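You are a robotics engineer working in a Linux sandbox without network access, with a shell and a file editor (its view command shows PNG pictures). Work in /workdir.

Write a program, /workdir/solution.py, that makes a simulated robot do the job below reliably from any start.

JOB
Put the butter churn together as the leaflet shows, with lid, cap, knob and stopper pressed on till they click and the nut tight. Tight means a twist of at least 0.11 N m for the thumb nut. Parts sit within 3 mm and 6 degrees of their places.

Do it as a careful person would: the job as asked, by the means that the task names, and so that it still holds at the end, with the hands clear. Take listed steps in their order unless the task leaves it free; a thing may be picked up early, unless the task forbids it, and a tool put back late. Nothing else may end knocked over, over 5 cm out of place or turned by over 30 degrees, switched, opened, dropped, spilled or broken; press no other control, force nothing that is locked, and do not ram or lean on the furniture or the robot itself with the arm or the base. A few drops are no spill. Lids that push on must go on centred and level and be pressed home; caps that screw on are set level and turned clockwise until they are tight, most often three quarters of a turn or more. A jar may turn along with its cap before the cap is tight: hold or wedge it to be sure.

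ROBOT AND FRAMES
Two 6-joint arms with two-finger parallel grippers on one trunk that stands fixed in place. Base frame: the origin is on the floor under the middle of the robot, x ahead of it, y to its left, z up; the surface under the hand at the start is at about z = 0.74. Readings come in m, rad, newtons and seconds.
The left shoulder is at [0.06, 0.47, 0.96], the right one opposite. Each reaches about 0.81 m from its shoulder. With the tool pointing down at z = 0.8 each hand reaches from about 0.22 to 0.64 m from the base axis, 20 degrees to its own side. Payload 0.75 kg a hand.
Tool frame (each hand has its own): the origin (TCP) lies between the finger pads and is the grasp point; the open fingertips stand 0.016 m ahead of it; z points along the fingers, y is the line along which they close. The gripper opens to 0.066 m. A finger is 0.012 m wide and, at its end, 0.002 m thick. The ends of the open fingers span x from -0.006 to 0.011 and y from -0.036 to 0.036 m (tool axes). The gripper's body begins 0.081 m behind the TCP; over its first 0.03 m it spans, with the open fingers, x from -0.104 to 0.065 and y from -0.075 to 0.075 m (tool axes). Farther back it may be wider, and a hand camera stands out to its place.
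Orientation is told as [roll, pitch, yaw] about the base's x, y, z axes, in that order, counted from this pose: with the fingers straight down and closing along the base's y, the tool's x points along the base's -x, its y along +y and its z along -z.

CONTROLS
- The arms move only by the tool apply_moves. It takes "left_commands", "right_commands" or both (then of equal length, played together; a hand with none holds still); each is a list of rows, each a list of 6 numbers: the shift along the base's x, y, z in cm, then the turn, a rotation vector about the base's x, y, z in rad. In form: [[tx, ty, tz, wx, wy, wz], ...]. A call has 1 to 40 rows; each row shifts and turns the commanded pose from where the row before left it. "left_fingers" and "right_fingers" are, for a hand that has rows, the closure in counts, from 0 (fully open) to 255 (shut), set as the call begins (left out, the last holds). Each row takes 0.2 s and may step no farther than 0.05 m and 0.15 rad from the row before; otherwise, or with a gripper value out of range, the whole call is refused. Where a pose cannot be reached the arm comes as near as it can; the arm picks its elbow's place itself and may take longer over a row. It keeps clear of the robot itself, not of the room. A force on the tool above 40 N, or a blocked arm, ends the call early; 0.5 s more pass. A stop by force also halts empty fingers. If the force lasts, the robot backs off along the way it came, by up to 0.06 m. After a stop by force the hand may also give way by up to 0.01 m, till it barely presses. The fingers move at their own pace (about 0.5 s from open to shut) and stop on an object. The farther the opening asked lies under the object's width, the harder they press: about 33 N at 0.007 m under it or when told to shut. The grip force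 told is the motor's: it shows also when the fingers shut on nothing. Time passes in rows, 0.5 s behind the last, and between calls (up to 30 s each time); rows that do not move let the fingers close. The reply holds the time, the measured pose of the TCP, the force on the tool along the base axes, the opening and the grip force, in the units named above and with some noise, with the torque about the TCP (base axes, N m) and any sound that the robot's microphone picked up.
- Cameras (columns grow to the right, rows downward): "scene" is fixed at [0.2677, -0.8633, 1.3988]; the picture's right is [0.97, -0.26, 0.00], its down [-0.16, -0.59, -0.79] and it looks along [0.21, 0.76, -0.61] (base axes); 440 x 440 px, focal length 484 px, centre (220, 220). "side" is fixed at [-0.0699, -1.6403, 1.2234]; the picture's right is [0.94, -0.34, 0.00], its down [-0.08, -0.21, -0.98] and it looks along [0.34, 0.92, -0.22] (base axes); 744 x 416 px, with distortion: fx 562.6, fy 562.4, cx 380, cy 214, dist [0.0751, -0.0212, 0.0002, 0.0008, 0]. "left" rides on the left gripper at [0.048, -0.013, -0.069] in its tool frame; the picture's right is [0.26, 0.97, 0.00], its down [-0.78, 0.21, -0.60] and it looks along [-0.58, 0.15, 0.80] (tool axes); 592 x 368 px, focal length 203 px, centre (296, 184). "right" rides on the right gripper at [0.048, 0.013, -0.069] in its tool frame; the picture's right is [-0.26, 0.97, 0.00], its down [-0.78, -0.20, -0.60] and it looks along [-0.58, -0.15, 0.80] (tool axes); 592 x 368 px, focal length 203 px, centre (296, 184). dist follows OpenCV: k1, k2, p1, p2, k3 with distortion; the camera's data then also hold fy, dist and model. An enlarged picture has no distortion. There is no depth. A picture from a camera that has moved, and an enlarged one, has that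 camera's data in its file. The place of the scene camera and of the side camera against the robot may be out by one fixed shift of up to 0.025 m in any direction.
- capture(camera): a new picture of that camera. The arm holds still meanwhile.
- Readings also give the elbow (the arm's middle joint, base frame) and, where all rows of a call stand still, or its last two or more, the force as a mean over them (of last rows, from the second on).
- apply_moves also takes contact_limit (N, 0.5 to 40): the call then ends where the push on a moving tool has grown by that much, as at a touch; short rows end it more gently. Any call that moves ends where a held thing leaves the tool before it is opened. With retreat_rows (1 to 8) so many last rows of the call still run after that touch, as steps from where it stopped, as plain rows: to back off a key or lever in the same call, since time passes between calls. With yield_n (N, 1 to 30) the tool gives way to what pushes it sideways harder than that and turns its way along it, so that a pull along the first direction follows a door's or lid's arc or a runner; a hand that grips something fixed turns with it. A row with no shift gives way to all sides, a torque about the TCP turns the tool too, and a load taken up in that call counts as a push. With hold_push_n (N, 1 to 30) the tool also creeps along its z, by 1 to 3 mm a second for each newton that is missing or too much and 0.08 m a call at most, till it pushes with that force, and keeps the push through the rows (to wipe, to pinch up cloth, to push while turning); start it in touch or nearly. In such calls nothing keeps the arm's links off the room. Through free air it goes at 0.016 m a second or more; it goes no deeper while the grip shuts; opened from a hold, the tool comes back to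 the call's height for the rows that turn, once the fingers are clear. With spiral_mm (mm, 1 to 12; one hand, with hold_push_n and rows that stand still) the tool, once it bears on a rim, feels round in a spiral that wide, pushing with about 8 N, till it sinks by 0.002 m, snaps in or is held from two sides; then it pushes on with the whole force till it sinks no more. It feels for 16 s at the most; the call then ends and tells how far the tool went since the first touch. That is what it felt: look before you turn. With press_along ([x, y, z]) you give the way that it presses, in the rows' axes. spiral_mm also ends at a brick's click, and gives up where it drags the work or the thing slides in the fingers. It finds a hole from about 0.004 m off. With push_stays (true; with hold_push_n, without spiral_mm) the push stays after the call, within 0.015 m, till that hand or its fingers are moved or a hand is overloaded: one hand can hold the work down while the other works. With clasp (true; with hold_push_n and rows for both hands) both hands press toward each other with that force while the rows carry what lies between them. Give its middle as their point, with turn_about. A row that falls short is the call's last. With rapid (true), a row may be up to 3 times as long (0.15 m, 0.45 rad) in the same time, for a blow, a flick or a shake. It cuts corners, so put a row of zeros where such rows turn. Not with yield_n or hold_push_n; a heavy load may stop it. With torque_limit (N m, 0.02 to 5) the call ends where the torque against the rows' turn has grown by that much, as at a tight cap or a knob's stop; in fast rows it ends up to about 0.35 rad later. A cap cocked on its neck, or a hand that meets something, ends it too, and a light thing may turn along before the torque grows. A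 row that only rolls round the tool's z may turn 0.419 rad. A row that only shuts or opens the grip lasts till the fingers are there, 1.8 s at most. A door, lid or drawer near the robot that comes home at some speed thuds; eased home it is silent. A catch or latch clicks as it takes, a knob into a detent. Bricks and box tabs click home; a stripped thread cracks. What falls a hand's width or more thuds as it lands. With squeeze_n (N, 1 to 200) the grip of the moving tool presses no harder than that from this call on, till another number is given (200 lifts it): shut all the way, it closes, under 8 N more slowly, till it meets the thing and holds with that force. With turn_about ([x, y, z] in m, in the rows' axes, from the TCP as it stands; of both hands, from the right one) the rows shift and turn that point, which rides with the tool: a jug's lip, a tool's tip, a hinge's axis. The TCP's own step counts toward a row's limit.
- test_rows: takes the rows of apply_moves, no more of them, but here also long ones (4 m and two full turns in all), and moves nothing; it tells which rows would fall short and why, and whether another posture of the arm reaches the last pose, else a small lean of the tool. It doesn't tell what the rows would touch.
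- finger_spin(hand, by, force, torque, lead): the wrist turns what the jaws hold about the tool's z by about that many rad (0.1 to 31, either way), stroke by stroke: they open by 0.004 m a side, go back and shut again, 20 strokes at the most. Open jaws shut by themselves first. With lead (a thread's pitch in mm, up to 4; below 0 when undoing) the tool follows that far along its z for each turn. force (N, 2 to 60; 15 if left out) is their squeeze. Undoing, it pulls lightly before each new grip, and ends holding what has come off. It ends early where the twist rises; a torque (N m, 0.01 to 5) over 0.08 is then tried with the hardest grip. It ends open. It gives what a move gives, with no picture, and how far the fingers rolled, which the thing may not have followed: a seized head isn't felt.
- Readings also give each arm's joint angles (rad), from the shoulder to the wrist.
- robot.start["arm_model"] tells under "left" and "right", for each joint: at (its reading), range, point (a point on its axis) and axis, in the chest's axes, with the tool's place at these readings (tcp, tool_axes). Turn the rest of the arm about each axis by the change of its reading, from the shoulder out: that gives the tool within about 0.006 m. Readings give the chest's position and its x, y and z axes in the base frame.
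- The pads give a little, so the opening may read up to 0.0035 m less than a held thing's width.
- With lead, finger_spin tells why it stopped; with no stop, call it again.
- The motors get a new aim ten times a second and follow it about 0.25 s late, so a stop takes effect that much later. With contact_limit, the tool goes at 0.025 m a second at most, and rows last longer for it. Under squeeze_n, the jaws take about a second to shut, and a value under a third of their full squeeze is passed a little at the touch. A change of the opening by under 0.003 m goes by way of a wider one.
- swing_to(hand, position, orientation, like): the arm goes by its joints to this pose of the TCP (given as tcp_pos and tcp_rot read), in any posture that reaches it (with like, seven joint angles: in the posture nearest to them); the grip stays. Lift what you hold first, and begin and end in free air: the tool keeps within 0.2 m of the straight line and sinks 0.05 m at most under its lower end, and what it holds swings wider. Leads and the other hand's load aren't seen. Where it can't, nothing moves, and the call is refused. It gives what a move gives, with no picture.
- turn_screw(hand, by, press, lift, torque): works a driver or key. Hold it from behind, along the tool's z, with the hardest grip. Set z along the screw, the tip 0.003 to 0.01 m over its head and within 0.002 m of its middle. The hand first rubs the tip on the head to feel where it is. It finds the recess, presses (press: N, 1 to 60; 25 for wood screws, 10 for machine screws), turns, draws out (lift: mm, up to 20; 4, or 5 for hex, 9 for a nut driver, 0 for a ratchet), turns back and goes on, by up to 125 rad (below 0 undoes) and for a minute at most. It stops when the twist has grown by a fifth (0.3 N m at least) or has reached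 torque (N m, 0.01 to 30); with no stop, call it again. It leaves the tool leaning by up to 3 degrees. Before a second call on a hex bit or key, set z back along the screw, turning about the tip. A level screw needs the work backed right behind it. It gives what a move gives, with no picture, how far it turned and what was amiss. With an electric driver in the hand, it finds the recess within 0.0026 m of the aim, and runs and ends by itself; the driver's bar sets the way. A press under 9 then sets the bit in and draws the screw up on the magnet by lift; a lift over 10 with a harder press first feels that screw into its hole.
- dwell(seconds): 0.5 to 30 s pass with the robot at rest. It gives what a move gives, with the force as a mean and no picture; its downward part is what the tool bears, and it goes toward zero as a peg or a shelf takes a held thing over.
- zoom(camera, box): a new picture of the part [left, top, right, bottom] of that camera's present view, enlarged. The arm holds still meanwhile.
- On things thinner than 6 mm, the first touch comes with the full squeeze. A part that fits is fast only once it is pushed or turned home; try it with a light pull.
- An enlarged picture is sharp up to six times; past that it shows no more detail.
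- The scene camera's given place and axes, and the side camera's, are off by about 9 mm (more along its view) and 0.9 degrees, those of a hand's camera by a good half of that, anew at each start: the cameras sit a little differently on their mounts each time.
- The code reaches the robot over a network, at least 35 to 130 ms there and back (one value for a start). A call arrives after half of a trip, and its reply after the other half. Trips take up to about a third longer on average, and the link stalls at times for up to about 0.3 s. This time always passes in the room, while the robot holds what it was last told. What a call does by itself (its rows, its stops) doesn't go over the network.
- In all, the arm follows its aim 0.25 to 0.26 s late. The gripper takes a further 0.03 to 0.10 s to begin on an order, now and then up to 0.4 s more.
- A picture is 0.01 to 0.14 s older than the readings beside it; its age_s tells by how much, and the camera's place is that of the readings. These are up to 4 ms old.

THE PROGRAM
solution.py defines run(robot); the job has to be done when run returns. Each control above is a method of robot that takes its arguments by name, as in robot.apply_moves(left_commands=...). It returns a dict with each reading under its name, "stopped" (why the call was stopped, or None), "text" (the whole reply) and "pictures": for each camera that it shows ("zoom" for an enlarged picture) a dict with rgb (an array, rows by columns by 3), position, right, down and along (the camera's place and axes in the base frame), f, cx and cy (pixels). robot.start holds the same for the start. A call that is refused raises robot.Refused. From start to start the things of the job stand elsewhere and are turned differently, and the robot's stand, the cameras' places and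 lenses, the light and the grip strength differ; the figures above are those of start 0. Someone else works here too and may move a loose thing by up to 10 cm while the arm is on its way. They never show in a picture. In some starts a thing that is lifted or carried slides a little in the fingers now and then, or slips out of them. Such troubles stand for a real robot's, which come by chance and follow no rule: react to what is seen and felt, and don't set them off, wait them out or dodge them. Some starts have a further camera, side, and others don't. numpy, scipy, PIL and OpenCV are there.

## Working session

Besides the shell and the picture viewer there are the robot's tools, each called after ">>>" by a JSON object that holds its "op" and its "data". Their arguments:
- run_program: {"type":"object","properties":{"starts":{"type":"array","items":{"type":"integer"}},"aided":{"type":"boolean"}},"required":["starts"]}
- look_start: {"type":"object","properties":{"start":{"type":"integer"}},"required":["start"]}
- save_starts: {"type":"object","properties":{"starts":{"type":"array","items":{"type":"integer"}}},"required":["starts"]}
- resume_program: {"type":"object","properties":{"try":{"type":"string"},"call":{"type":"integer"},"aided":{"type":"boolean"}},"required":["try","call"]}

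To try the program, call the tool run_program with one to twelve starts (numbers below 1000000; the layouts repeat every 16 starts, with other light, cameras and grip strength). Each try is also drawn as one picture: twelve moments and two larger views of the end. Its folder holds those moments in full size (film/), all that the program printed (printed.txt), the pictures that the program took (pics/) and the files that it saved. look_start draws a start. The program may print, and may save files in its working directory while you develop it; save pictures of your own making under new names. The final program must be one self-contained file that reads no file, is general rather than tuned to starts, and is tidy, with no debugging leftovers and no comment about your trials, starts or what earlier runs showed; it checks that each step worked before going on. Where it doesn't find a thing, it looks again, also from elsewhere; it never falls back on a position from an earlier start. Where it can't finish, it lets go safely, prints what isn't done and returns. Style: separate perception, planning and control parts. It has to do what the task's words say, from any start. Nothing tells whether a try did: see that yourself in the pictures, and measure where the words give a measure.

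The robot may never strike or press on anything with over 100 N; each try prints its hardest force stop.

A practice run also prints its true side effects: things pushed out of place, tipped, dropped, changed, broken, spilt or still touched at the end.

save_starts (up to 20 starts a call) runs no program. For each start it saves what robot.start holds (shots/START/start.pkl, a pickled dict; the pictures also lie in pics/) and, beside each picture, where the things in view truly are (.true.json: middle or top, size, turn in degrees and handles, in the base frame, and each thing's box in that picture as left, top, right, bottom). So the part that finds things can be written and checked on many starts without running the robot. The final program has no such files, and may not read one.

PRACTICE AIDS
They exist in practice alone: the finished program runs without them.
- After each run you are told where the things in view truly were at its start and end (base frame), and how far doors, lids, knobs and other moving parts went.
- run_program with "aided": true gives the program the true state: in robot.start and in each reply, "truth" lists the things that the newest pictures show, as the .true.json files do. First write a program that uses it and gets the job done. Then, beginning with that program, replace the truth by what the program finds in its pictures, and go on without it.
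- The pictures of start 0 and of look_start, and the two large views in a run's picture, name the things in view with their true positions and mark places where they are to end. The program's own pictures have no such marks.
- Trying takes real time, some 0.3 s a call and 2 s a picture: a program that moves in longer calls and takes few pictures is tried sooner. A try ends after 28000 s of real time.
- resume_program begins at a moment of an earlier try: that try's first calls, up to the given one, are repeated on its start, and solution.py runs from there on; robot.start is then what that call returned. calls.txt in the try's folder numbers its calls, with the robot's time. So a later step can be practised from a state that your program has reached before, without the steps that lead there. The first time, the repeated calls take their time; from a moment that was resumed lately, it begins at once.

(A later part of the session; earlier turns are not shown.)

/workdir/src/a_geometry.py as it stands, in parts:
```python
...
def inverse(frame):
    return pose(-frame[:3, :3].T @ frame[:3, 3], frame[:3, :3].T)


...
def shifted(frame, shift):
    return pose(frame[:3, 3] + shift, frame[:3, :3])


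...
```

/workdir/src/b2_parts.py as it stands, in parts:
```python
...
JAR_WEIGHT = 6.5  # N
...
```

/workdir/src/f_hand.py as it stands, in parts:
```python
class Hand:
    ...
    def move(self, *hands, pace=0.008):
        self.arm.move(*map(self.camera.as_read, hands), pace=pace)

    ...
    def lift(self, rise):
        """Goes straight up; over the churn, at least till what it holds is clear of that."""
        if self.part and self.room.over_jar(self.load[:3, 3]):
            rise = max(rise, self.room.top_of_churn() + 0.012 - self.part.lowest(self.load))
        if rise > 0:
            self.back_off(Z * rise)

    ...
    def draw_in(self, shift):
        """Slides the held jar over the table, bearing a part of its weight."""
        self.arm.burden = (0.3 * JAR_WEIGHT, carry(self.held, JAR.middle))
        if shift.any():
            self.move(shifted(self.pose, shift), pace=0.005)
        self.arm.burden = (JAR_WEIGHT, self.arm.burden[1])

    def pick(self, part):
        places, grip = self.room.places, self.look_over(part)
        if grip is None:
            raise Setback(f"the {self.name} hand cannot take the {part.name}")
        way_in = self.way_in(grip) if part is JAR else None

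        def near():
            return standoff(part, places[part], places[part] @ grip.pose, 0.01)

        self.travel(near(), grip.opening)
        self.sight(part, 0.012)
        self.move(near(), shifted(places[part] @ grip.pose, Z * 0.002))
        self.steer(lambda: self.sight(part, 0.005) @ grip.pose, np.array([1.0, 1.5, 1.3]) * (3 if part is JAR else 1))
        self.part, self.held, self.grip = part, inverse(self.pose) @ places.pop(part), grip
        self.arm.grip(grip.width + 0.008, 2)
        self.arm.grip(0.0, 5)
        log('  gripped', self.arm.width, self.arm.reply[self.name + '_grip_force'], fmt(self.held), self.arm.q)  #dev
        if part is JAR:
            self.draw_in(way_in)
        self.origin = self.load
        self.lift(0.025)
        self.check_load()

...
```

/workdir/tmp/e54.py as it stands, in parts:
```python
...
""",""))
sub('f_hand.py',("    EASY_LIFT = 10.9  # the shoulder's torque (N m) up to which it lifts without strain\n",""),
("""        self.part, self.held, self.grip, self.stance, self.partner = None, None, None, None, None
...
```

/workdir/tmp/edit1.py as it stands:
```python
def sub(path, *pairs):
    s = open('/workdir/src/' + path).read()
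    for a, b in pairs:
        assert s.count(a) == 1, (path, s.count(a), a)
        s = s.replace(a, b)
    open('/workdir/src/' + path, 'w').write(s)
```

```bash
cd /workdir; cat src/e_control.py src/dev.py
```

```text
# =============================================================================
# Control
# =============================================================================

class Setback(Exception):
    """A step has not worked."""


class Missing(Setback):
    """A part is not where it was."""

    def __init__(self, part):
        super().__init__(f"the {part.name} is not where it was")
        self.part = part


class InTheWay(Setback):
    """A part has to be put aside first."""

    def __init__(self, part):
        super().__init__(f"the {part.name} is in the way")
        self.part = part


# A picture in which nothing shows can also end a step by way of an empty array or a singular matrix.
MISHAPS = (Setback, ValueError, LookupError, cv2.error)


class Link:
    """The robot's controls. A refusal becomes a setback, and the clicks that are heard are counted."""

    def __init__(self, robot):
        self.robot, self.start, self.clicks = robot, robot.start, 0

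    def __getattr__(self, control):
        def call(**arguments):
            try:
                reply = getattr(self.robot, control)(**arguments)
            except self.robot.Refused as refusal:
                raise Setback(f"{control} was refused: {refusal}") from refusal
            self.clicks += any(sound in str(reply.get("heard")) for sound in ("snap", "click"))
            return reply

        return call


class Arm:
    """One arm with its soft, sticking joints.

    A joint comes to rest off its command by its sag under gravity and by a dead
    band on the side it came from. Paths are commanded that much ahead, and what
    still differs is trimmed away by the readings.
    """

    STIFFNESS = np.array([43.0, 265.0, 227.0, 10.4, 37.0, 10.4])

    def __init__(self, robot, hand):
        self.robot, self.hand = robot, hand
        self.body = Kinematics(robot.start, hand)
        self.burden = NO_BURDEN
        self.take(robot.start)
        self.start_afresh()

    def take(self, reply):
        key = self.hand + "_"
        self.q = self.body.joints_of(reply[key + "joint angles"])
        self.notice(pose(reply[key + "tcp_pos"],
                         Rotation.from_euler("xyz", reply[key + "tcp_rot"]).as_matrix() @ TOOL_DOWN))
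        self.width = reply[key + "grip_width"]
        self.twisting = -float(np.dot(reply[key + "moment"], self.tool[:3, 2]))
        self.force = np.array(reply.get(key + "mean force", reply[key + "contact_force"]))  #dev
        self.reply = reply

    def notice(self, tool):
        q = self.body.solve(tool)
        self.tool, self.q = tool, self.q if q is None else q

    def joints_for(self, tool):
        q = self.body.solve(tool)
        if q is None:
            raise Setback(f"the {self.hand} arm cannot reach that far")
        return q

    def start_afresh(self):
        """Takes the robot's command, which it does not tell, to be what holds the bare arm where it is."""
        self.way = np.zeros(6)
        self.shift, self.twist = np.zeros(3), np.eye(3)
        self.command = self.body.forward(self.q + self.sag_and_band(self.q, NO_BURDEN)[0])

    def sag_and_band(self, q, burden):
        load = self.body.torques(q, burden)
        return (-load * [0, 0.0038, 0.0017, 0.012, 0.009, 0],
                np.abs(load) * [0, 0.0017, 0.0017, 0, 0, 0] + [0.0019, 0.0085, 0, 0.0017, 0.0038, 0.002])

    def command_for(self, q, push=None):
        sag, band = self.sag_and_band(q, self.burden)
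        ahead = q + sag + self.way * band
        if push is not None:
            ahead += self.body.jacobian(q).T @ push / self.STIFFNESS
        ahead[2] = max(ahead[2], self.body.crook + 0.05)
        command = self.body.forward(ahead)
        return pose(command[:3, 3] + self.shift, self.twist @ command[:3, :3])

    def play(self, commands, opening=None, **options):
        """Sends commanded poses as rows, splitting too long a step; tells whether a torque limit ended them."""
        rows = []
        for command in commands:
            shift = command[:3, 3] - self.command[:3, 3]
            twist = turn_vector(command[:3, :3] @ self.command[:3, :3].T)
            count = int(max(norm(shift) / 0.048, norm(twist) / 0.145)) + 1
            rows += [[float(v) for v in np.r_[shift * 100, twist] / count]] * count
            self.command = command
        if opening is not None:
            options[self.hand + "_fingers"] = int(np.clip(round(255 * (1 - opening / FULL_OPENING)), 0, 255))
        for first in range(0, len(rows), 40):
            self.take(self.robot.apply_moves(**{self.hand + "_commands": rows[first:first + 40]}, **options))
            if self.reply["stopped"]:
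                self.start_afresh()
                if "torque" not in self.reply["stopped"]:
                    raise Setback(self.reply["stopped"])
                return True
        return False

    def follow(self, joints, **options):
        commands, last = [], self.q
        for q in joints:
            moving = np.abs(q - last) > 0.0007
            self.way = np.where(moving, np.sign(q - last), self.way)
            last = np.where(moving, q, last)
            commands.append(self.command_for(q))
        return self.play(commands, **options)

    def line(self, start, goal, pace):
        distance, angle = gap(start, goal)
        count = int(max(distance / pace, angle / min(0.12, 8 * pace))) + 1
        shares = np.arange(1, count + 1) / count
        shares = np.r_[0.3 / count, shares[:-1], 1 - 0.4 / count, 1 - 0.12 / count, 1]
        return [self.joints_for(between(start, goal, share)) for share in shares]

    def move(self, *goals, pace=0.03, **options):
        joints, start = [], self.tool
        for goal in goals:
            joints += self.line(start, goal, pace)
            start = goal
        return self.follow(joints, **options)

    def learn(self, goal, gain):
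        self.shift += gain * (goal[:3, 3] - self.tool[:3, 3])
        self.twist = turn(gain * turn_vector(goal[:3, :3] @ self.tool[:3, :3].T)) @ self.twist

    def rebase(self):
        """Takes the present command to be the right one for where the arm is."""
        model = self.command_for(self.q)
        self.shift += self.command[:3, 3] - model[:3, 3]
        self.twist = self.command[:3, :3] @ model[:3, :3].T @ self.twist

    def ease_in(self, goal, onward=-Z, run_up=0.008):
        """Backs off and runs onto the goal, so that no joint has to break loose on the last millimetres."""
        q, behind = self.joints_for(goal), self.joints_for(shifted(goal, -onward * run_up))
        way = np.where(q - behind < -0.002, -1.0, 1.0)
        behind = q - way * np.maximum(np.abs(q - behind), [0.004, 0.012, 0.01, 0.006, 0.008, 0.008])
        self.way = -way
        back = self.command_for(behind)
        self.way = way
        end = self.command_for(q)
        self.play([back] * 2 + [between(back, end, share) for share in (0.35, 0.6, 0.8, 0.93, 1, 1)])
        self.learn(goal, 0.55)

    def relax(self):
        """Commands the place where the arm is, which takes the load off what it leans on."""
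        self.way = np.zeros(6)
        end = self.command_for(self.q)
        self.play([between(self.command, end, share) for share in (0.3, 0.6, 0.85, 1)])

    def press(self, force, rows=6, hold=2):
        """Bears down from where the arm is; each joint is commanded ahead by its share of the load."""
        q, push = self.q.copy(), np.r_[0, 0, -force, 0, 0, 0]
        rates = np.linalg.solve(self.body.jacobian(q), np.r_[-Z, 0, 0, 0])
        self.way = np.where(np.abs(rates) > 0.3, np.sign(rates), 0)
        end = self.command_for(q, push)
        return self.play([between(self.command, end, k / rows) for k in range(1, rows + 1)] + [end] * hold)

    def roll(self, angle, step=0.14, sink=0.0, **options):
        """Turns the wrist alone; sink is how far the tool goes along its fingers meanwhile."""
        count = int(abs(angle) / step) + 1
        self.way[5] = np.sign(angle)
        places = [self.q + np.eye(6)[5] * angle * k / count for k in range(count + 1)]
        models = [self.command_for(q) for q in places]
        shift = self.command[:3, 3] - models[0][:3, 3]
        twist = self.command[:3, :3] @ models[0][:3, :3].T
        return self.play([pose(model[:3, 3] + shift + self.tool[:3, 2] * sink * k / count, twist @ model[:3, :3])
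                          for k, model in enumerate(models)][1:], **options)

    def grip(self, opening, rows=4, **options):
        return self.play([self.command] * rows, opening, **options)


import pickle, time, os, io, traceback
np.set_printoptions(suppress=True, linewidth=200, precision=2)
LOG=open('log.txt','w') if os.path.exists('.link') else None
DEV={'n':0,'robot':None,'truth':{},'t':0,'calls':0}
def log(*a): print(f"[{DEV['calls']} {DEV['t']:.0f}s]",*a,file=LOG,flush=True)
class Spy:
    def __init__(s,r): s.r=r; s.start=r.start; s.Refused=r.Refused; DEV['robot']=s; s.note(r.start)
    def note(s,x):
        for t in x.get('truth',[]):
            if 'yaw' in t and 'board' not in t['name']: DEV['truth'][t['name'].split()[-1]]=t
        DEV['t']=x.get('time',DEV['t'])
        return x
    def __getattr__(s,k):
        f=getattr(s.r,k)
        def g(**kw):
            x=s.note(f(**kw)); DEV['calls']+=1
            if x.get('stopped') or x.get('heard'): log('  >',k,x.get('stopped'),'HEARD',x.get('heard'))
            return x
        return g
def TR(*names):
    for n in names:
        t=DEV['truth'].get(n)
        if t: log('   truth',n,t['centre'],t.get('yaw'),'tilt',t.get('tilt'),t.get('foot_top_z'))
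def TD(part,frame):
    t=DEV['truth'].get(part.name)
    if not t: return ''
    c=carry(frame,part.middle+(X*.0153 if part is WHEEL else 0))
    return f"err{((c-t['centre'])*1e3).round().astype(int)} T{t.get('tilt')}"
def SHOW(view,shape,fit):
    DEV['n']+=1
    if not LOG: return
    im=(255*(view.rgb/255.)**.8).astype(np.uint8)
    _,px,n=view.edges(shape,fit.frame)
    for p,m in zip(px,n):
        t=np.array([m[1],-m[0]])*1.2
        cv2.line(im,tuple(((p-t)*16).round().astype(int)),tuple(((p+t)*16).round().astype(int)),(255,0,255),1,cv2.LINE_AA,4)
    cv2.putText(im,f"{DEV['n']} c{DEV['calls']} s{fit.score:.2f} c{fit.colour:.2f} n{fit.count}",(4,im.shape[0]-6),0,.6,(255,255,0),2)
    cv2.imwrite(f"v{DEV['n']:03d}.jpg",im[...,::-1],[1,80])
    if DEV.get('keep'): pickle.dump((view.rgb,view.f,view.centre,view.camera,view.screens and [(s.__dict__,f) for s,f in view.screens],shape.__dict__,fit.frame,fit.score),open(f"v{DEV['n']:03d}.pkl",'wb'))
def SURVEY(view,patch,hand):
    if not LOG or not view: return
    cv2.imwrite(f"s{DEV['calls']:03d}.jpg",view.rgb[...,::-1],[1,85])
    pickle.dump(dict(rgb=view.rgb,f=view.f,centre=view.centre,camera=view.camera,hand=view.hand,width=hand.arm.width,patch=patch,truth=DEV['truth']),open(f"s{DEV['calls']:03d}.pkl",'wb'))
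def fmt(T): return f"{(T[:3,3]*1e3).round(1)} tilt {angle_between(T[:3,2],Z)/DEG:.1f} yaw {heading(T[:3,0])/DEG:.1f}"
BYNAME={p.name:p for p in PARTS}
class Pick(pickle.Pickler):
    def persistent_id(s,o): return o.name if isinstance(o,Part) else None
class Unpick(pickle.Unpickler):
    def persistent_load(s,n): return BYNAME[n]
def checkpoint(name,job):
    st={'room':job.room.__dict__,'dev':{k:DEV[k] for k in('truth','calls','n')},'start':dict(DEV['robot'].start),'clicks':job.link.clicks,
        'job':{k:v for k,v in job.__dict__.items() if k not in('link','room','hands','scout','worker') and not callable(v)},'worker':job.hands.index(job.worker),
        'H':[dict(arm={a:b for a,b in h.arm.__dict__.items() if a not in('robot','body')},mount=h.camera.mount,lean=h.camera.lean,part=h.part,held=h.held,grip=None) for h in job.hands]}
    Pick(open(f'ck_{name}.pkl','wb')).dump(st); log('CHECKPOINT',name,'call',DEV['calls'],f'cpu {time.process_time():.0f}')
def DEVJOB(job,robot):
    if RESUME:
        st=Unpick(open(RESUME,'rb')).load(); robot.start=st['start']; DEV.update(st['dev']); job=Job(robot)
        job.room.__dict__.update(st['room']); job.__dict__.update(st['job']); job.link.clicks=st['clicks']; job.worker=job.hands[st['worker']]
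        for h,d in zip(job.hands,st['H']):
            h.arm.__dict__.update(d['arm']); h.camera.mount=d['mount']; h.camera.lean=d['lean']; h.part=d['part']; h.held=d['held']
        job.prepare=lambda:None
    if UNTIL=='survey': job.work=lambda:job.attempt(job.prepare); job.withdraw=lambda:None
    if UNTIL in BYNAME:
        global checkpoint; ck=checkpoint
        def checkpoint(name,job):
            ck(name,job)
            if name==UNTIL: raise Setback('until '+name)
    if UNTIL=='views':
        job.scout.find=lambda parts:[job.scout.survey(p,0.0) for p in Scout.PATCHES+Scout.FRONT]; job.work=lambda:job.attempt(job.prepare); job.withdraw=lambda:None
    return job
def FINAL(job): log('END',[p.name for p in job.room.done],f'cpu {time.process_time():.0f}')
```

```bash
cd /workdir/tmp; cat > e55.py <<'EOF'
from edit1 import sub
sub('f_hand.py',
("""        self.part, self.held, self.grip = part, inverse(self.pose) @ places.pop(part), grip
""", """        self.origin = places.pop(part)
        self.part, self.held, self.grip = part, inverse(self.pose) @ self.origin, grip
"""),
("""            self.draw_in(way_in)
        self.origin = self.load
        self.lift(0.025)
""", """            self.draw_in(way_in)
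        self.lift(0.025)
"""),
("""        if shift.any():
            self.move(shifted(self.pose, shift), pace=0.005)
        self.arm.burden = (JAR_WEIGHT, self.arm.burden[1])
""", """        try:
            if shift.any():
                self.move(shifted(self.pose, shift), pace=0.005)
        finally:
            self.origin, self.arm.burden = self.load, (JAR_WEIGHT, self.arm.burden[1])
"""))
EOF
python3 e55.py; cd ..; cat src/d_plan.py
```

```text
# =============================================================================
# Planning
# =============================================================================

def lattice(low, high, step):
    """Points on the faces of a box given in mm."""
    axes = [np.linspace(a, b, 2 + int((b - a) / step)) for a, b in zip(low, high)]
    points = np.array(list(itertools.product(*axes)))
    return points[np.any((points == low) | (points == high), axis=1)] * MM


HAND_BODY = np.vstack([lattice((-22, -75, -111), (22, 75, -81), 24), lattice((38, -30, -105), (76, 30, -75), 24),
                       lattice((45, -30, -75), (64, 30, -56), 24), lattice((-104, -22, -140), (-20, 22, -95), 24),
                       lattice((-30, -35, -225), (30, 35, -111), 36)])


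def finger_points(opening):
    rings = np.array([finger_ring(z, opening, side) for side in (-1, 1)
                      for z in (16, 10, 3, -5, -14, -24, -36, -48, -62)])
    return np.vstack([rings, (rings + np.roll(rings, 1, axis=1)) / 2]).reshape(-1, 3) * MM


class Room:
    """Where the parts are believed to be, and how much space is left round them.

    The hands keep off the robot's stand and off all that lies behind the farthest part, where the leaflet leans.
    """

    STAND_FRONT, STAND_TOP, BACK_SLOPE = 0.17, 0.85, 0.45

    def __init__(self):
        self.places, self.last_seen, self.built, self.done = {}, {}, [], []
        self.back, self.boards = 0.6, np.zeros((0, 2))

    def update(self, part, frame):
        """Notes a part's place; the parts of the churn move together."""
        if part in self.built:
            change = frame @ inverse(self.places[part])
            for other in self.built:
                self.places[other] = change @ self.places[other]
        self.places[part] = frame
        self.back = max(self.back, carry(frame, part.hull)[:, 0].max() + 0.035)

    def lose(self, part, point):
        self.places.pop(part, None)
        self.built = [other for other in self.built if other is not part]
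        self.last_seen[part] = np.array(point)

    def note_boards(self, spots):
        self.boards = np.unique(np.round(np.vstack([self.boards, spots]), 2), axis=0)

    def neighbours(self, part, point, distance):
        return [other for other, frame in self.places.items()
                if other is not part and norm((frame[:3, 3] - point)[:2]) < distance + other.size / 2]

    def riders(self, part):
        return {other: np.array(place) * MM for other, place in RIDERS.get(part, {}).items() if other in self.done}

    def shape_of(self, part):
        """The part's shape with all that is fast on it, which helps to measure it."""
        return part.shape.joined([(other.shape, place) for other, place in self.riders(part).items()])

    def seat(self, part, spin=0.0):
        return self.places[SEATS[part][0]] @ seat_of(part, spin)

    def over_jar(self, point):
        return JAR in self.built and norm((point - self.places[JAR][:3, 3])[:2]) < 0.07

    def top_of_churn(self):
        return max(part.highest(self.places[part]) for part in self.built)

    def clearance(self, points, without=()):
        """The least distance from the points to anything but the table."""
        least = min(np.min(np.maximum(points[:, 0] - self.STAND_FRONT, points[:, 2] - self.STAND_TOP)),
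                    np.min(self.back + self.BACK_SLOPE * (points[:, 2] - TABLE) - points[:, 0]))
        for part, frame in self.places.items():
            local = (points - frame[:3, 3]) @ frame[:3, :3]
            local = local[np.abs(local - part.middle).max(axis=1) < part.size + 0.06]
            if len(local) and part not in without:
                least = min(least, part.distance(local))
        return float(least)

    def hand_clearance(self, hand, opening, without=(), floor=TABLE):
        """The space round the fingers, and that round the hand's body less what it needs beyond them."""
        body = carry(hand, HAND_BODY)
        return min(self.clearance(carry(hand, finger_points(opening)), without),
                   self.clearance(body) - 0.006, body[:, 2].min() - floor - 0.002)

    def in_the_way(self, points, shift):
        """The parts that the points would come close to if they were shifted."""
        swept = np.vstack([points + shift * share for share in np.linspace(0, 1, 2 + int(norm(shift) / 0.02))])
        return [part for part, frame in self.places.items() if part.distance(carry(inverse(frame), swept))
                < min(0.03 if part is PADDLE else 0.015, part.distance(carry(inverse(frame), points)) - 0.002)]

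    def board_cover(self, spot, shift, radius):
        """How many square centimetres of board a disc would run onto if it were shifted from a spot."""
        ahead = self.boards - spot
        along = np.clip(ahead @ shift / max(shift @ shift, 1e-9), 0, 1)
        return int(np.sum((np.linalg.norm(ahead - along[:, None] * shift, axis=1) < radius)
                          & (np.linalg.norm(ahead, axis=1) > radius)))

    def distance(self, part, spot):
        return np.linalg.norm(carry(self.places[part], part.hull)[:, :2] - spot, axis=1).min()

    def free_spot(self, spots, wanted):
        """The first of the spots on the table that has the wanted radius free, or else the roomiest."""
        return max(spots, key=lambda spot: min([wanted] + [self.distance(part, spot) for part in self.places]))


class Grip:
    """A way to take a part: the tool's pose in its frame, with the fingers leaning about the line they close on.

    The nut is held near the axis of the wrist, all else in the middle of the fingertips, and the paddle's shaft
    the deeper the more it crosses them. Unless a grip is ready, the part has to be set down and taken anew,
    which the paddle on its narrow foot would hardly stand.
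    """

    def __init__(self, part, hold, spin, lean, penalty):
        self.part, self.width, self.opening = part, hold.width, max(hold.width + 0.022, 0.036)
        self.ready = penalty < 0.6 and part.allows(lean, DEG)
        self.cost = penalty + 2 * abs(lean) + 0.5 * (lean != 0) + 10 * (part is PADDLE and not self.ready)
        rotation = turn(Z * spin) @ turn(Y * lean) @ TOOL_DOWN
        point = hold.point + Z * 4 * MM * abs(np.sin(lean))
        if part is JAR:
            point = turn(Z * spin) @ point
        tips = NUT_GRIP if part is NUT and lean == 0 else FINGERTIP - Z * 6 * MM * abs(np.sin(lean)) * (part is PADDLE)
        self.pose = pose(point - rotation @ tips, rotation)

    def fouls(self):
        """Whether the shut fingers would meet more of the part than the place where they hold it."""
        return self.part is not JAR and self.part.distance(carry(self.pose, finger_points(self.width + 0.002))) < 0


def all_grips(part, frame, outward):
    """The grips on a part; those on a round one start from the way it leans, or else from a way outward."""
    way = frame[:3, :3].T @ (Z if frame[2, 2] < np.cos(8 * DEG) else outward)
    for hold in part.holds:
        for spin, penalty in hold.turns or [(heading(way) + angle, 0) for angle in np.arange(0, 360, 10) * DEG]:
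            for lean in np.arange(-150, 151, 5) * DEG:
                if (frame[2, :3] @ (np.cos(spin), np.sin(spin), 0)) * np.sin(lean) + frame[2, 2] * np.cos(lean) > 0.5:
                    yield Grip(part, hold, spin, lean, penalty)


def standoff(part, frame, hand, space):
    """The pose straight above the hand's at which the fingertips leave that much space over the part."""
    return shifted(hand, Z * max(0.005, part.highest(frame) + space - carry(hand, FINGERTIP)[2]))


def meshing_turns(gear_turn):
    """Turns of the wheel on the lid at which its teeth mesh, with the crank over the lid and off the filler."""
    pitch = 2 * np.pi / WHEEL_TEETH
    tooth = wrap(gear_turn + np.pi / GEAR_TEETH, 2 * np.pi / GEAR_TEETH)
    turns = pitch / 2 - tooth * GEAR_TEETH / WHEEL_TEETH + pitch * np.arange(WHEEL_TEETH)
    return [np.pi + angle for angle in turns if 38 * DEG < abs(wrap(angle)) < 66 * DEG]


def route(body, room, start, goal, points, partner, floor, margin=0.03):
    """Joint angles along a way between two tool poses, or None if there is no clear one.

    The points that ride with the tool keep off the room, off the other hand's points and above the floor.
    """
    first, last = body.solve(start), body.solve(goal)
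    partner = cKDTree(partner)

    def space(q):
        _, places, tool = body.chain(q)
        riding = carry(tool, points)
        forearm = places[2] + np.linspace(0, 1, 7)[:, None] * (places[3] - places[2])
        return min(room.clearance(riding), room.clearance(forearm) - 0.035,
                   partner.query(riding, distance_upper_bound=0.05)[0].min() - 0.01)

    def height(q):
        return carry(body.forward(q), points)[:, 2].min() - floor + margin

    def steps(a, b):
        ends = [body.forward(q) for q in (a, b)]
        distance, angle = gap(*ends)
        elbow_step = 0.04 if min(map(body.slack, ends)) < 0.045 else 0.1
        count = int(max(distance / 0.02, angle / 0.1, np.abs(a - b).max() / 0.1, abs(a[2] - b[2]) / elbow_step)) + 1
        return [a + (b - a) * k / count for k in range(1, count + 1)]

    def raised(tool, level, reach):
        place = body.shoulder + turn(Z * body.bearing(tool[:3, 3])) @ X * min(reach, body.reach(tool[:3, 3]))
        return body.solve(pose([*place[:2], max(level, tool[2, 3])], tool[:3, :3]), 0.02)

    def length(way):
        return sum(gap(body.forward(a), body.forward(b))[0] + 0.02 for a, b in zip(way, way[1:]))

    def lack_at(q):
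        """Near its ends a way may be as tight as they are."""
        at = body.forward(q)[:3, 3]
        return max(min(margin, *(left[k] - 0.003 + 0.3 * norm((at - end)[:2]) for end, left in ends)) - measure(q)
                   for k, measure in enumerate((space, height)))

    ends = [(body.forward(q)[:3, 3], (space(q), height(q))) for q in (first, last)]
    ways = [[first, last]]
    for level, reach in itertools.product(np.arange(0.80, 1.16, 0.04), (1.0, 0.56, 0.5, 0.42, 0.33, 0.25)):
        a, b = raised(start, level, reach), raised(goal, level, reach)
        ways += [[first, *vias, last] for vias in ([a], [b], [a, b]) if all(q is not None for q in vias)]
    best, best_lack = None, 0.6 * margin
    for way in sorted(ways, key=length):
        joints, lack = [q for a, b in zip(way, way[1:]) for q in steps(a, b)], 0.0
        for q in joints:
            lack = max(lack, lack_at(q))
            if lack >= best_lack:
                break
        if lack < best_lack:
            best, best_lack = joints, lack
        if lack <= 0:
            break
    if best_lack > 0: log('route lacks', round(best_lack, 4))  #dev
    return best
```

```bash
cd /workdir; cat > build_final.sh <<'EOF'
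#!/bin/bash
cat src/a_geometry.py src/b_shapes.py src/b2_parts.py src/c_fit.py src/c2_search.py src/c3_eye.py src/d_plan.py src/e_control.py src/f_hand.py src/g_job.py | grep -v '#dev$' > solution.py
python3 -c "import solution"
EOF
chmod +x build_final.sh; ./build_final.sh; grep -n "log(\|DEV\|SHOW\|TR(" solution.py | head; wc solution.py; awk 'length>120' solution.py | wc -l; ./build.sh; cp -r src src_045
```

```text
554:        self.tones = np.log(self.rgb.astype(np.float32) + 20)
804:        self.tones, ground = (np.log(image + np.float32(20)) for image in (rgb, cv2.medianBlur(rgb, 35)))
  2511  14651 122225 solution.py
3
```

>>> {"op": "run_program", "data": {"starts": [0,1,3,4,5,6,7,10,12,13,14,15], "aided": true}}

```text
start 0: the program ran to its end; ended at 954 s after 563 calls; force stops 0; side effects: none; picture: runs/045_start0/film.png
truly, at the start (base frame, m): churn jar middle [0.438, -0.024, 0.805], turned 177.0 degrees; churn paddle middle [0.423, 0.212, 0.822], turned 142.0 degrees; small gear middle [0.576, -0.279, 0.753], turned -115.0 degrees; crank wheel middle [0.628, -0.395, 0.771], turned 19.0 degrees; churn lid middle [0.442, 0.406, 0.777], turned -101.0 degrees; shaft cap middle [0.461, -0.371, 0.754], turned 146.0 degrees; thumb nut middle [0.622, -0.189, 0.754], turned 154.0 degrees; crank knob middle [0.658, -0.096, 0.756], turned -125.0 degrees; filler stopper middle [0.559, -0.525, 0.751], turned -61.0 degrees; parts board middle [0.535, 0.319, 0.753], turned -84.0 degrees; parts board middle [0.572, -0.337, 0.744], turned -90.0 degrees
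truly, at the end (base frame, m): churn jar middle [0.269, -0.004, 0.805], turned -166.0 degrees; churn paddle middle [0.27, -0.004, 0.822], turned 107.0 degrees; small gear middle [0.269, -0.004, 0.883], turned -73.0 degrees; crank wheel middle [0.241, 0.005, 0.902], turned 55.0 degrees; churn lid middle [0.269, -0.004, 0.892], turned -176.0 degrees; shaft cap middle [0.27, -0.004, 0.895], turned -179.0 degrees; thumb nut middle [0.232, -0.007, 0.916], turned -6.0 degrees; crank knob middle [0.261, 0.034, 0.924], turned 123.0 degrees; filler stopper middle [0.303, -0.002, 0.89], turned -11.0 degrees; parts board middle [0.535, 0.319, 0.753], turned -84.0 degrees; parts board middle [0.572, -0.337, 0.744], turned -90.0 degrees
the churn is put together

start 1: the program ran to its end; ended at 1078 s after 592 calls; force stops 0; side effects: none; picture: runs/045_start1/film.png
truly, at the start (base frame, m): churn jar middle [0.62, -0.094, 0.805], turned -51.0 degrees; churn paddle middle [0.465, -0.033, 0.814], turned 102.0 degrees; small gear middle [0.471, -0.328, 0.753], turned 141.0 degrees; crank wheel middle [0.661, -0.487, 0.771], turned -104.0 degrees; churn lid middle [0.44, 0.326, 0.777], turned 58.0 degrees; shaft cap middle [0.607, -0.574, 0.754], turned 29.0 degrees; thumb nut middle [0.42, -0.29, 0.751], turned -47.0 degrees; crank knob middle [0.658, -0.207, 0.756], turned 104.0 degrees; filler stopper middle [0.642, -0.347, 0.759], turned 122.0 degrees; parts board middle [0.536, 0.21, 0.753], turned -92.0 degrees
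truly, at the end (base frame, m): churn jar middle [0.268, -0.002, 0.805], turned -18.0 degrees; churn paddle middle [0.268, -0.002, 0.822], turned 131.0 degrees; small gear middle [0.268, -0.002, 0.883], turned 130.0 degrees; crank wheel middle [0.241, 0.005, 0.902], turned 49.0 degrees; churn lid middle [0.269, -0.002, 0.892], turned -173.0 degrees; shaft cap middle [0.268, -0.002, 0.895], turned 121.0 degrees; thumb nut middle [0.231, -0.007, 0.916], turned 45.0 degrees; crank knob middle [0.265, 0.031, 0.925], turned 1.0 degrees; filler stopper middle [0.303, 0.002, 0.89], turned 93.0 degrees; parts board middle [0.555, -0.455, 0.744], turned -93.0 degrees
the churn is put together

start 3: the program ran to its end; ended at 1069 s after 611 calls; force stops 0; side effects: none; picture: runs/045_start3/film.png
truly, at the start (base frame, m): churn jar middle [0.397, 0.076, 0.805], turned 124.0 degrees; churn paddle middle [0.642, 0.29, 0.822], turned 9.0 degrees; small gear middle [0.561, -0.293, 0.753], turned 34.0 degrees; crank wheel middle [0.711, -0.268, 0.771], turned -158.0 degrees; churn lid middle [0.463, 0.386, 0.777], turned -175.0 degrees; shaft cap middle [0.642, -0.16, 0.754], turned -116.0 degrees; thumb nut middle [0.565, -0.147, 0.754], turned -143.0 degrees; crank knob middle [0.641, 0.087, 0.756], turned 166.0 degrees; filler stopper middle [0.586, -0.361, 0.759], turned 24.0 degrees; checked cloth middle [0.387, -0.745, 0.754]; muslin middle [0.575, -0.717, 0.755]; parts board middle [0.539, 0.411, 0.753], turned -81.0 degrees
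truly, at the end (base frame, m): churn jar middle [0.27, 0.0, 0.805], turned 114.0 degrees; churn paddle middle [0.27, 0.0, 0.822], turned -43.0 degrees; small gear middle [0.27, 0.0, 0.883], turned 47.0 degrees; crank wheel middle [0.242, 0.01, 0.901], turned 50.0 degrees; churn lid middle [0.27, 0.0, 0.891], turned -177.0 degrees; shaft cap middle [0.27, 0.0, 0.895], turned 67.0 degrees; thumb nut middle [0.232, -0.002, 0.915], turned -85.0 degrees; crank knob middle [0.265, 0.037, 0.923], turned -22.0 degrees; filler stopper middle [0.304, 0.002, 0.89], turned 11.0 degrees; parts board middle [0.539, 0.411, 0.753], turned -81.0 degrees; checked cloth middle [0.387, -0.745, 0.754]
the churn is put together

start 4: the program ran to its end; ended at 356 s after 183 calls; force stops 0; side effects: none; picture: runs/045_start4/film.png
truly, at the start (base frame, m): churn jar middle [0.438, -0.094, 0.805], turned 179.0 degrees; churn paddle middle [0.615, 0.005, 0.814], turned 43.0 degrees; small gear middle [0.587, -0.335, 0.753], turned -98.0 degrees; crank wheel middle [0.742, -0.347, 0.763], turned -171.0 degrees; churn lid middle [0.48, 0.356, 0.777], turned -36.0 degrees; shaft cap middle [0.566, -0.117, 0.746], turned -109.0 degrees; thumb nut middle [0.409, -0.221, 0.754], turned 61.0 degrees; crank knob middle [0.622, -0.123, 0.756], turned -123.0 degrees; filler stopper middle [0.452, -0.373, 0.759], turned -175.0 degrees; parts board middle [0.539, -0.356, 0.744], turned -98.0 degrees; parts board middle [0.556, 0.277, 0.753], turned -94.0 degrees
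truly, at the end (base frame, m): churn jar middle [0.279, -0.009, 0.805], turned -164.0 degrees; churn paddle middle [0.265, -0.417, 0.767], turned 145.0 degrees; small gear middle [0.587, -0.335, 0.753], turned -98.0 degrees; crank wheel middle [0.742, -0.347, 0.763], turned -171.0 degrees; churn lid middle [0.48, 0.356, 0.777], turned -36.0 degrees; shaft cap middle [0.566, -0.117, 0.746], turned -109.0 degrees; thumb nut middle [0.409, -0.221, 0.754], turned 61.0 degrees; crank knob middle [0.622, -0.123, 0.756], turned -123.0 degrees; filler stopper middle [0.452, -0.373, 0.759], turned -175.0 degrees; parts board middle [0.539, -0.356, 0.744], turned -98.0 degrees; parts board middle [0.556, 0.277, 0.753], turned -94.0 degrees
stopped: the jar is not where it was
not done: paddle, lid, gear, cap, wheel, nut, knob, stopper

start 5: the program ran to its end; ended at 1006 s after 570 calls; force stops 0; side effects: none; picture: runs/045_start5/film.png
truly, at the start (base frame, m): churn jar middle [0.4, -0.065, 0.805], turned 91.0 degrees; churn paddle middle [0.506, 0.089, 0.814], turned 30.0 degrees; small gear middle [0.643, -0.385, 0.753], turned 85.0 degrees; crank wheel middle [0.435, -0.434, 0.771], turned -58.0 degrees; churn lid middle [0.516, 0.373, 0.777], turned -101.0 degrees; shaft cap middle [0.441, -0.338, 0.754], turned 63.0 degrees; thumb nut middle [0.642, -0.492, 0.754], turned -78.0 degrees; crank knob middle [0.6, -0.003, 0.756], turned 149.0 degrees; filler stopper middle [0.695, -0.327, 0.759], turned -175.0 degrees; parts board middle [0.559, -0.371, 0.744], turned -86.0 degrees
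truly, at the end (base frame, m): churn jar middle [0.268, -0.003, 0.805], turned 107.0 degrees; churn paddle middle [0.268, -0.004, 0.822], turned 4.0 degrees; small gear middle [0.268, -0.003, 0.883], turned 94.0 degrees; crank wheel middle [0.24, 0.004, 0.901], turned 50.0 degrees; churn lid middle [0.268, -0.003, 0.891], turned -174.0 degrees; shaft cap middle [0.268, -0.004, 0.895], turned 101.0 degrees; thumb nut middle [0.23, -0.007, 0.915], turned 0.0 degrees; crank knob middle [0.263, 0.032, 0.923], turned -42.0 degrees; filler stopper middle [0.302, 0.0, 0.889], turned -32.0 degrees; parts board middle [0.559, -0.371, 0.744], turned -86.0 degrees; parts board middle [0.567, 0.295, 0.753], turned -90.0 degrees
the churn is put together

start 6: the program ran to its end; ended at 1110 s after 698 calls; force stops 0; side effects: none; picture: runs/045_start6/film.png
truly, at the start (base frame, m): churn jar middle [0.572, -0.01, 0.805], turned -92.0 degrees; churn paddle middle [0.587, 0.163, 0.822], turned -116.0 degrees; small gear middle [0.462, 0.017, 0.745], turned 86.0 degrees; crank wheel middle [0.537, -0.386, 0.771], turned -161.0 degrees; churn lid middle [0.512, 0.284, 0.777], turned 75.0 degrees; shaft cap middle [0.368, -0.457, 0.746], turned -175.0 degrees; thumb nut middle [0.541, -0.165, 0.754], turned 0.0 degrees; crank knob middle [0.504, -0.128, 0.756], turned 160.0 degrees; filler stopper middle [0.622, -0.417, 0.759], turned -58.0 degrees; parts board middle [0.572, -0.287, 0.744], turned -90.0 degrees; parts board middle [0.56, 0.298, 0.753], turned -90.0 degrees
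truly, at the end (base frame, m): churn jar middle [0.276, -0.008, 0.805], turned -82.0 degrees; churn paddle middle [0.276, -0.008, 0.822], turned -158.0 degrees; small gear middle [0.276, -0.009, 0.883], turned 109.0 degrees; crank wheel middle [0.244, -0.02, 0.901], turned -68.0 degrees; churn lid middle [0.276, -0.008, 0.891], turned 177.0 degrees; shaft cap middle [0.276, -0.008, 0.895], turned -101.0 degrees; thumb nut middle [0.463, -0.081, 0.753], turned 43.0 degrees; crank knob middle [0.3, -0.252, 0.756], turned 164.0 degrees; filler stopper middle [0.622, -0.417, 0.759], turned -58.0 degrees; parts board middle [0.56, 0.298, 0.753], turned -90.0 degrees; parts board middle [0.572, -0.287, 0.744], turned -90.0 degrees; checked cloth middle [0.387, -0.795, 0.754]
stopped: the right hand cannot take the nut
not done: nut, knob, stopper

start 7: the program ran to its end; ended at 1113 s after 654 calls; force stops 0; side effects: none; picture: runs/045_start7/film.png
truly, at the start (base frame, m): churn jar middle [0.607, 0.099, 0.805], turned 126.0 degrees; churn paddle middle [0.53, 0.265, 0.822], turned -121.0 degrees; small gear middle [0.545, -0.136, 0.753], turned 2.0 degrees; crank wheel middle [0.646, -0.333, 0.771], turned 23.0 degrees; churn lid middle [0.653, 0.424, 0.777], turned -90.0 degrees; shaft cap middle [0.385, -0.019, 0.746], turned 31.0 degrees; thumb nut middle [0.532, -0.304, 0.754], turned 154.0 degrees; crank knob middle [0.435, -0.094, 0.764], turned -74.0 degrees; filler stopper middle [0.572, -0.385, 0.752], turned -3.0 degrees; parts board middle [0.536, -0.225, 0.744], turned -78.0 degrees
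truly, at the end (base frame, m): churn jar middle [0.271, 0.008, 0.805], turned 99.0 degrees; churn paddle middle [0.271, 0.009, 0.822], turned -159.0 degrees; small gear middle [0.272, 0.008, 0.883], turned 21.0 degrees; crank wheel middle [0.238, 0.018, 0.901], turned 72.0 degrees; churn lid middle [0.271, 0.008, 0.891], turned -173.0 degrees; shaft cap middle [0.271, 0.009, 0.895], turned 39.0 degrees; thumb nut middle [0.233, 0.003, 0.915], turned -114.0 degrees; crank knob middle [0.249, 0.052, 0.923], turned 104.0 degrees; filler stopper middle [0.305, 0.013, 0.889], turned -50.0 degrees; checked cloth middle [0.387, -0.745, 0.754]; parts board middle [0.572, 0.373, 0.753], turned -90.0 degrees
the churn is put together

start 10: the program ran to its end; ended at 1006 s after 558 calls; force stops 0; side effects: none; picture: runs/045_start10/film.png
truly, at the start (base frame, m): churn jar middle [0.5, 0.012, 0.805], turned -163.0 degrees; churn paddle middle [0.663, -0.073, 0.814], turned 122.0 degrees; small gear middle [0.611, -0.354, 0.753], turned -53.0 degrees; crank wheel middle [0.451, -0.476, 0.771], turned 164.0 degrees; churn lid middle [0.496, 0.22, 0.777], turned 105.0 degrees; shaft cap middle [0.732, -0.41, 0.754], turned -107.0 degrees; thumb nut middle [0.578, -0.217, 0.754], turned 12.0 degrees; crank knob middle [0.518, -0.222, 0.764], turned 87.0 degrees; filler stopper middle [0.552, -0.408, 0.759], turned 166.0 degrees; parts board middle [0.609, -0.363, 0.744], turned -94.0 degrees
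truly, at the end (base frame, m): churn jar middle [0.267, -0.006, 0.805], turned 175.0 degrees; churn paddle middle [0.266, -0.006, 0.822], turned -109.0 degrees; small gear middle [0.266, -0.007, 0.883], turned -19.0 degrees; crank wheel middle [0.241, -0.019, 0.901], turned -40.0 degrees; churn lid middle [0.267, -0.006, 0.891], turned -176.0 degrees; shaft cap middle [0.266, -0.006, 0.895], turned -174.0 degrees; thumb nut middle [0.229, -0.009, 0.915], turned -167.0 degrees; crank knob middle [0.268, -0.041, 0.924], turned 118.0 degrees; filler stopper middle [0.301, -0.004, 0.889], turned -148.0 degrees; parts board middle [0.609, -0.363, 0.744], turned -94.0 degrees
the churn is put together

start 12: the program ran to its end; ended at 1042 s after 588 calls; force stops 0; side effects: none; picture: runs/045_start12/film.png
truly, at the start (base frame, m): churn jar middle [0.504, 0.036, 0.805], turned -143.0 degrees; churn paddle middle [0.586, 0.393, 0.822], turned 170.0 degrees; small gear middle [0.463, -0.389, 0.753], turned -38.0 degrees; crank wheel middle [0.567, -0.54, 0.765], turned -55.0 degrees; churn lid middle [0.442, 0.372, 0.777], turned 112.0 degrees; shaft cap middle [0.635, -0.129, 0.746], turned 125.0 degrees; thumb nut middle [0.682, -0.42, 0.754], turned -143.0 degrees; crank knob middle [0.447, -0.099, 0.756], turned 84.0 degrees; filler stopper middle [0.601, -0.329, 0.759], turned -166.0 degrees; parts board middle [0.543, 0.299, 0.753], turned -96.0 degrees; parts board middle [0.553, -0.361, 0.744], turned -86.0 degrees
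truly, at the end (base frame, m): churn jar middle [0.273, 0.005, 0.805], turned -157.0 degrees; churn paddle middle [0.273, 0.004, 0.822], turned 108.0 degrees; small gear middle [0.273, 0.005, 0.883], turned 18.0 degrees; crank wheel middle [0.245, 0.015, 0.902], turned 52.0 degrees; churn lid middle [0.274, 0.004, 0.892], turned -177.0 degrees; shaft cap middle [0.273, 0.004, 0.895], turned -2.0 degrees; thumb nut middle [0.236, 0.003, 0.916], turned 157.0 degrees; crank knob middle [0.267, 0.043, 0.924], turned 110.0 degrees; filler stopper middle [0.308, 0.006, 0.89], turned -103.0 degrees; parts board middle [0.553, -0.361, 0.744], turned -86.0 degrees; parts board middle [0.543, 0.299, 0.753], turned -96.0 degrees
the churn is put together

start 13: the program ran to its end; ended at 1041 s after 616 calls; force stops 0; side effects: none; picture: runs/045_start13/film.png
truly, at the start (base frame, m): churn jar middle [0.517, 0.015, 0.805], turned -95.0 degrees; churn paddle middle [0.618, 0.369, 0.822], turned 123.0 degrees; small gear middle [0.439, -0.256, 0.753], turned 36.0 degrees; crank wheel middle [0.452, -0.473, 0.771], turned -33.0 degrees; churn lid middle [0.475, 0.239, 0.777], turned 83.0 degrees; shaft cap middle [0.529, -0.081, 0.746], turned -43.0 degrees; thumb nut middle [0.58, -0.419, 0.754], turned -176.0 degrees; crank knob middle [0.423, -0.119, 0.756], turned 2.0 degrees; filler stopper middle [0.687, -0.209, 0.759], turned 23.0 degrees; parts board middle [0.555, 0.296, 0.753], turned -86.0 degrees
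truly, at the end (base frame, m): churn jar middle [0.27, -0.012, 0.805], turned -136.0 degrees; churn paddle middle [0.27, -0.013, 0.822], turned 78.0 degrees; small gear middle [0.27, -0.013, 0.883], turned -7.0 degrees; crank wheel middle [0.238, -0.002, 0.902], turned 67.0 degrees; churn lid middle [0.27, -0.012, 0.892], turned -174.0 degrees; shaft cap middle [0.27, -0.013, 0.895], turned 125.0 degrees; thumb nut middle [0.232, -0.016, 0.916], turned -74.0 degrees; crank knob middle [0.251, 0.031, 0.924], turned 20.0 degrees; filler stopper middle [0.304, -0.009, 0.89], turned -106.0 degrees; parts board middle [0.572, -0.337, 0.744], turned -90.0 degrees; parts board middle [0.555, 0.296, 0.753], turned -86.0 degrees
the churn is put together

start 14: the program ran to its end; ended at 236 s after 159 calls; force stops 0; side effects: churn paddle is still touched; picture: runs/045_start14/film.png
truly, at the start (base frame, m): churn jar middle [0.587, 0.033, 0.805], turned -116.0 degrees; churn paddle middle [0.436, 0.137, 0.814], turned 115.0 degrees; small gear middle [0.466, -0.046, 0.745], turned -100.0 degrees; crank wheel middle [0.508, -0.397, 0.769], turned 3.0 degrees; churn lid middle [0.414, 0.425, 0.777], turned -89.0 degrees; shaft cap middle [0.639, -0.147, 0.754], turned 75.0 degrees; thumb nut middle [0.513, -0.152, 0.754], turned 10.0 degrees; crank knob middle [0.595, -0.105, 0.764], turned 34.0 degrees; filler stopper middle [0.621, -0.314, 0.759], turned -110.0 degrees; parts board middle [0.572, -0.237, 0.744], turned -90.0 degrees; parts board middle [0.545, 0.395, 0.753], turned -87.0 degrees
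truly, at the end (base frame, m): churn jar middle [0.273, -0.004, 0.805], turned -154.0 degrees; churn paddle middle [0.301, 0.25, 0.869], turned 73.0 degrees; small gear middle [0.466, -0.046, 0.745], turned -100.0 degrees; crank wheel middle [0.508, -0.397, 0.769], turned 3.0 degrees; churn lid middle [0.414, 0.425, 0.777], turned -89.0 degrees; shaft cap middle [0.639, -0.147, 0.754], turned 75.0 degrees; thumb nut middle [0.513, -0.152, 0.754], turned 10.0 degrees; crank knob middle [0.595, -0.105, 0.764], turned 34.0 degrees; filler stopper middle [0.621, -0.314, 0.759], turned -110.0 degrees; parts board middle [0.545, 0.395, 0.753], turned -87.0 degrees; checked cloth middle [0.387, -0.745, 0.754]
stopped: the paddle cannot be made out in the hand
not done: paddle, lid, gear, cap, wheel, nut, knob, stopper

start 15: the program ran to its end; ended at 959 s after 570 calls; force stops 0; side effects: none; picture: runs/045_start15/film.png
truly, at the start (base frame, m): churn jar middle [0.622, 0.053, 0.805], turned -4.0 degrees; churn paddle middle [0.486, 0.102, 0.814], turned -89.0 degrees; small gear middle [0.415, -0.082, 0.751], turned -159.0 degrees; crank wheel middle [0.589, -0.339, 0.771], turned 152.0 degrees; churn lid middle [0.541, 0.465, 0.777], turned -119.0 degrees; shaft cap middle [0.471, -0.218, 0.754], turned -38.0 degrees; thumb nut middle [0.498, -0.375, 0.754], turned 17.0 degrees; crank knob middle [0.599, -0.165, 0.764], turned 171.0 degrees; filler stopper middle [0.416, -0.38, 0.759], turned 54.0 degrees; parts board middle [0.554, -0.24, 0.744], turned -94.0 degrees
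truly, at the end (base frame, m): churn jar middle [0.272, -0.013, 0.805], turned -128.0 degrees; churn paddle middle [0.272, -0.013, 0.822], turned -102.0 degrees; small gear middle [0.272, -0.013, 0.883], turned -102.0 degrees; crank wheel middle [0.245, -0.027, 0.901], turned -45.0 degrees; churn lid middle [0.272, -0.013, 0.891], turned -176.0 degrees; shaft cap middle [0.272, -0.013, 0.895], turned -4.0 degrees; thumb nut middle [0.235, -0.016, 0.915], turned 155.0 degrees; crank knob middle [0.271, -0.052, 0.923], turned -172.0 degrees; filler stopper middle [0.307, -0.01, 0.89], turned 90.0 degrees; parts board middle [0.531, 0.419, 0.753], turned -71.0 degrees; checked cloth middle [0.387, -0.745, 0.754]
the churn is put together
```

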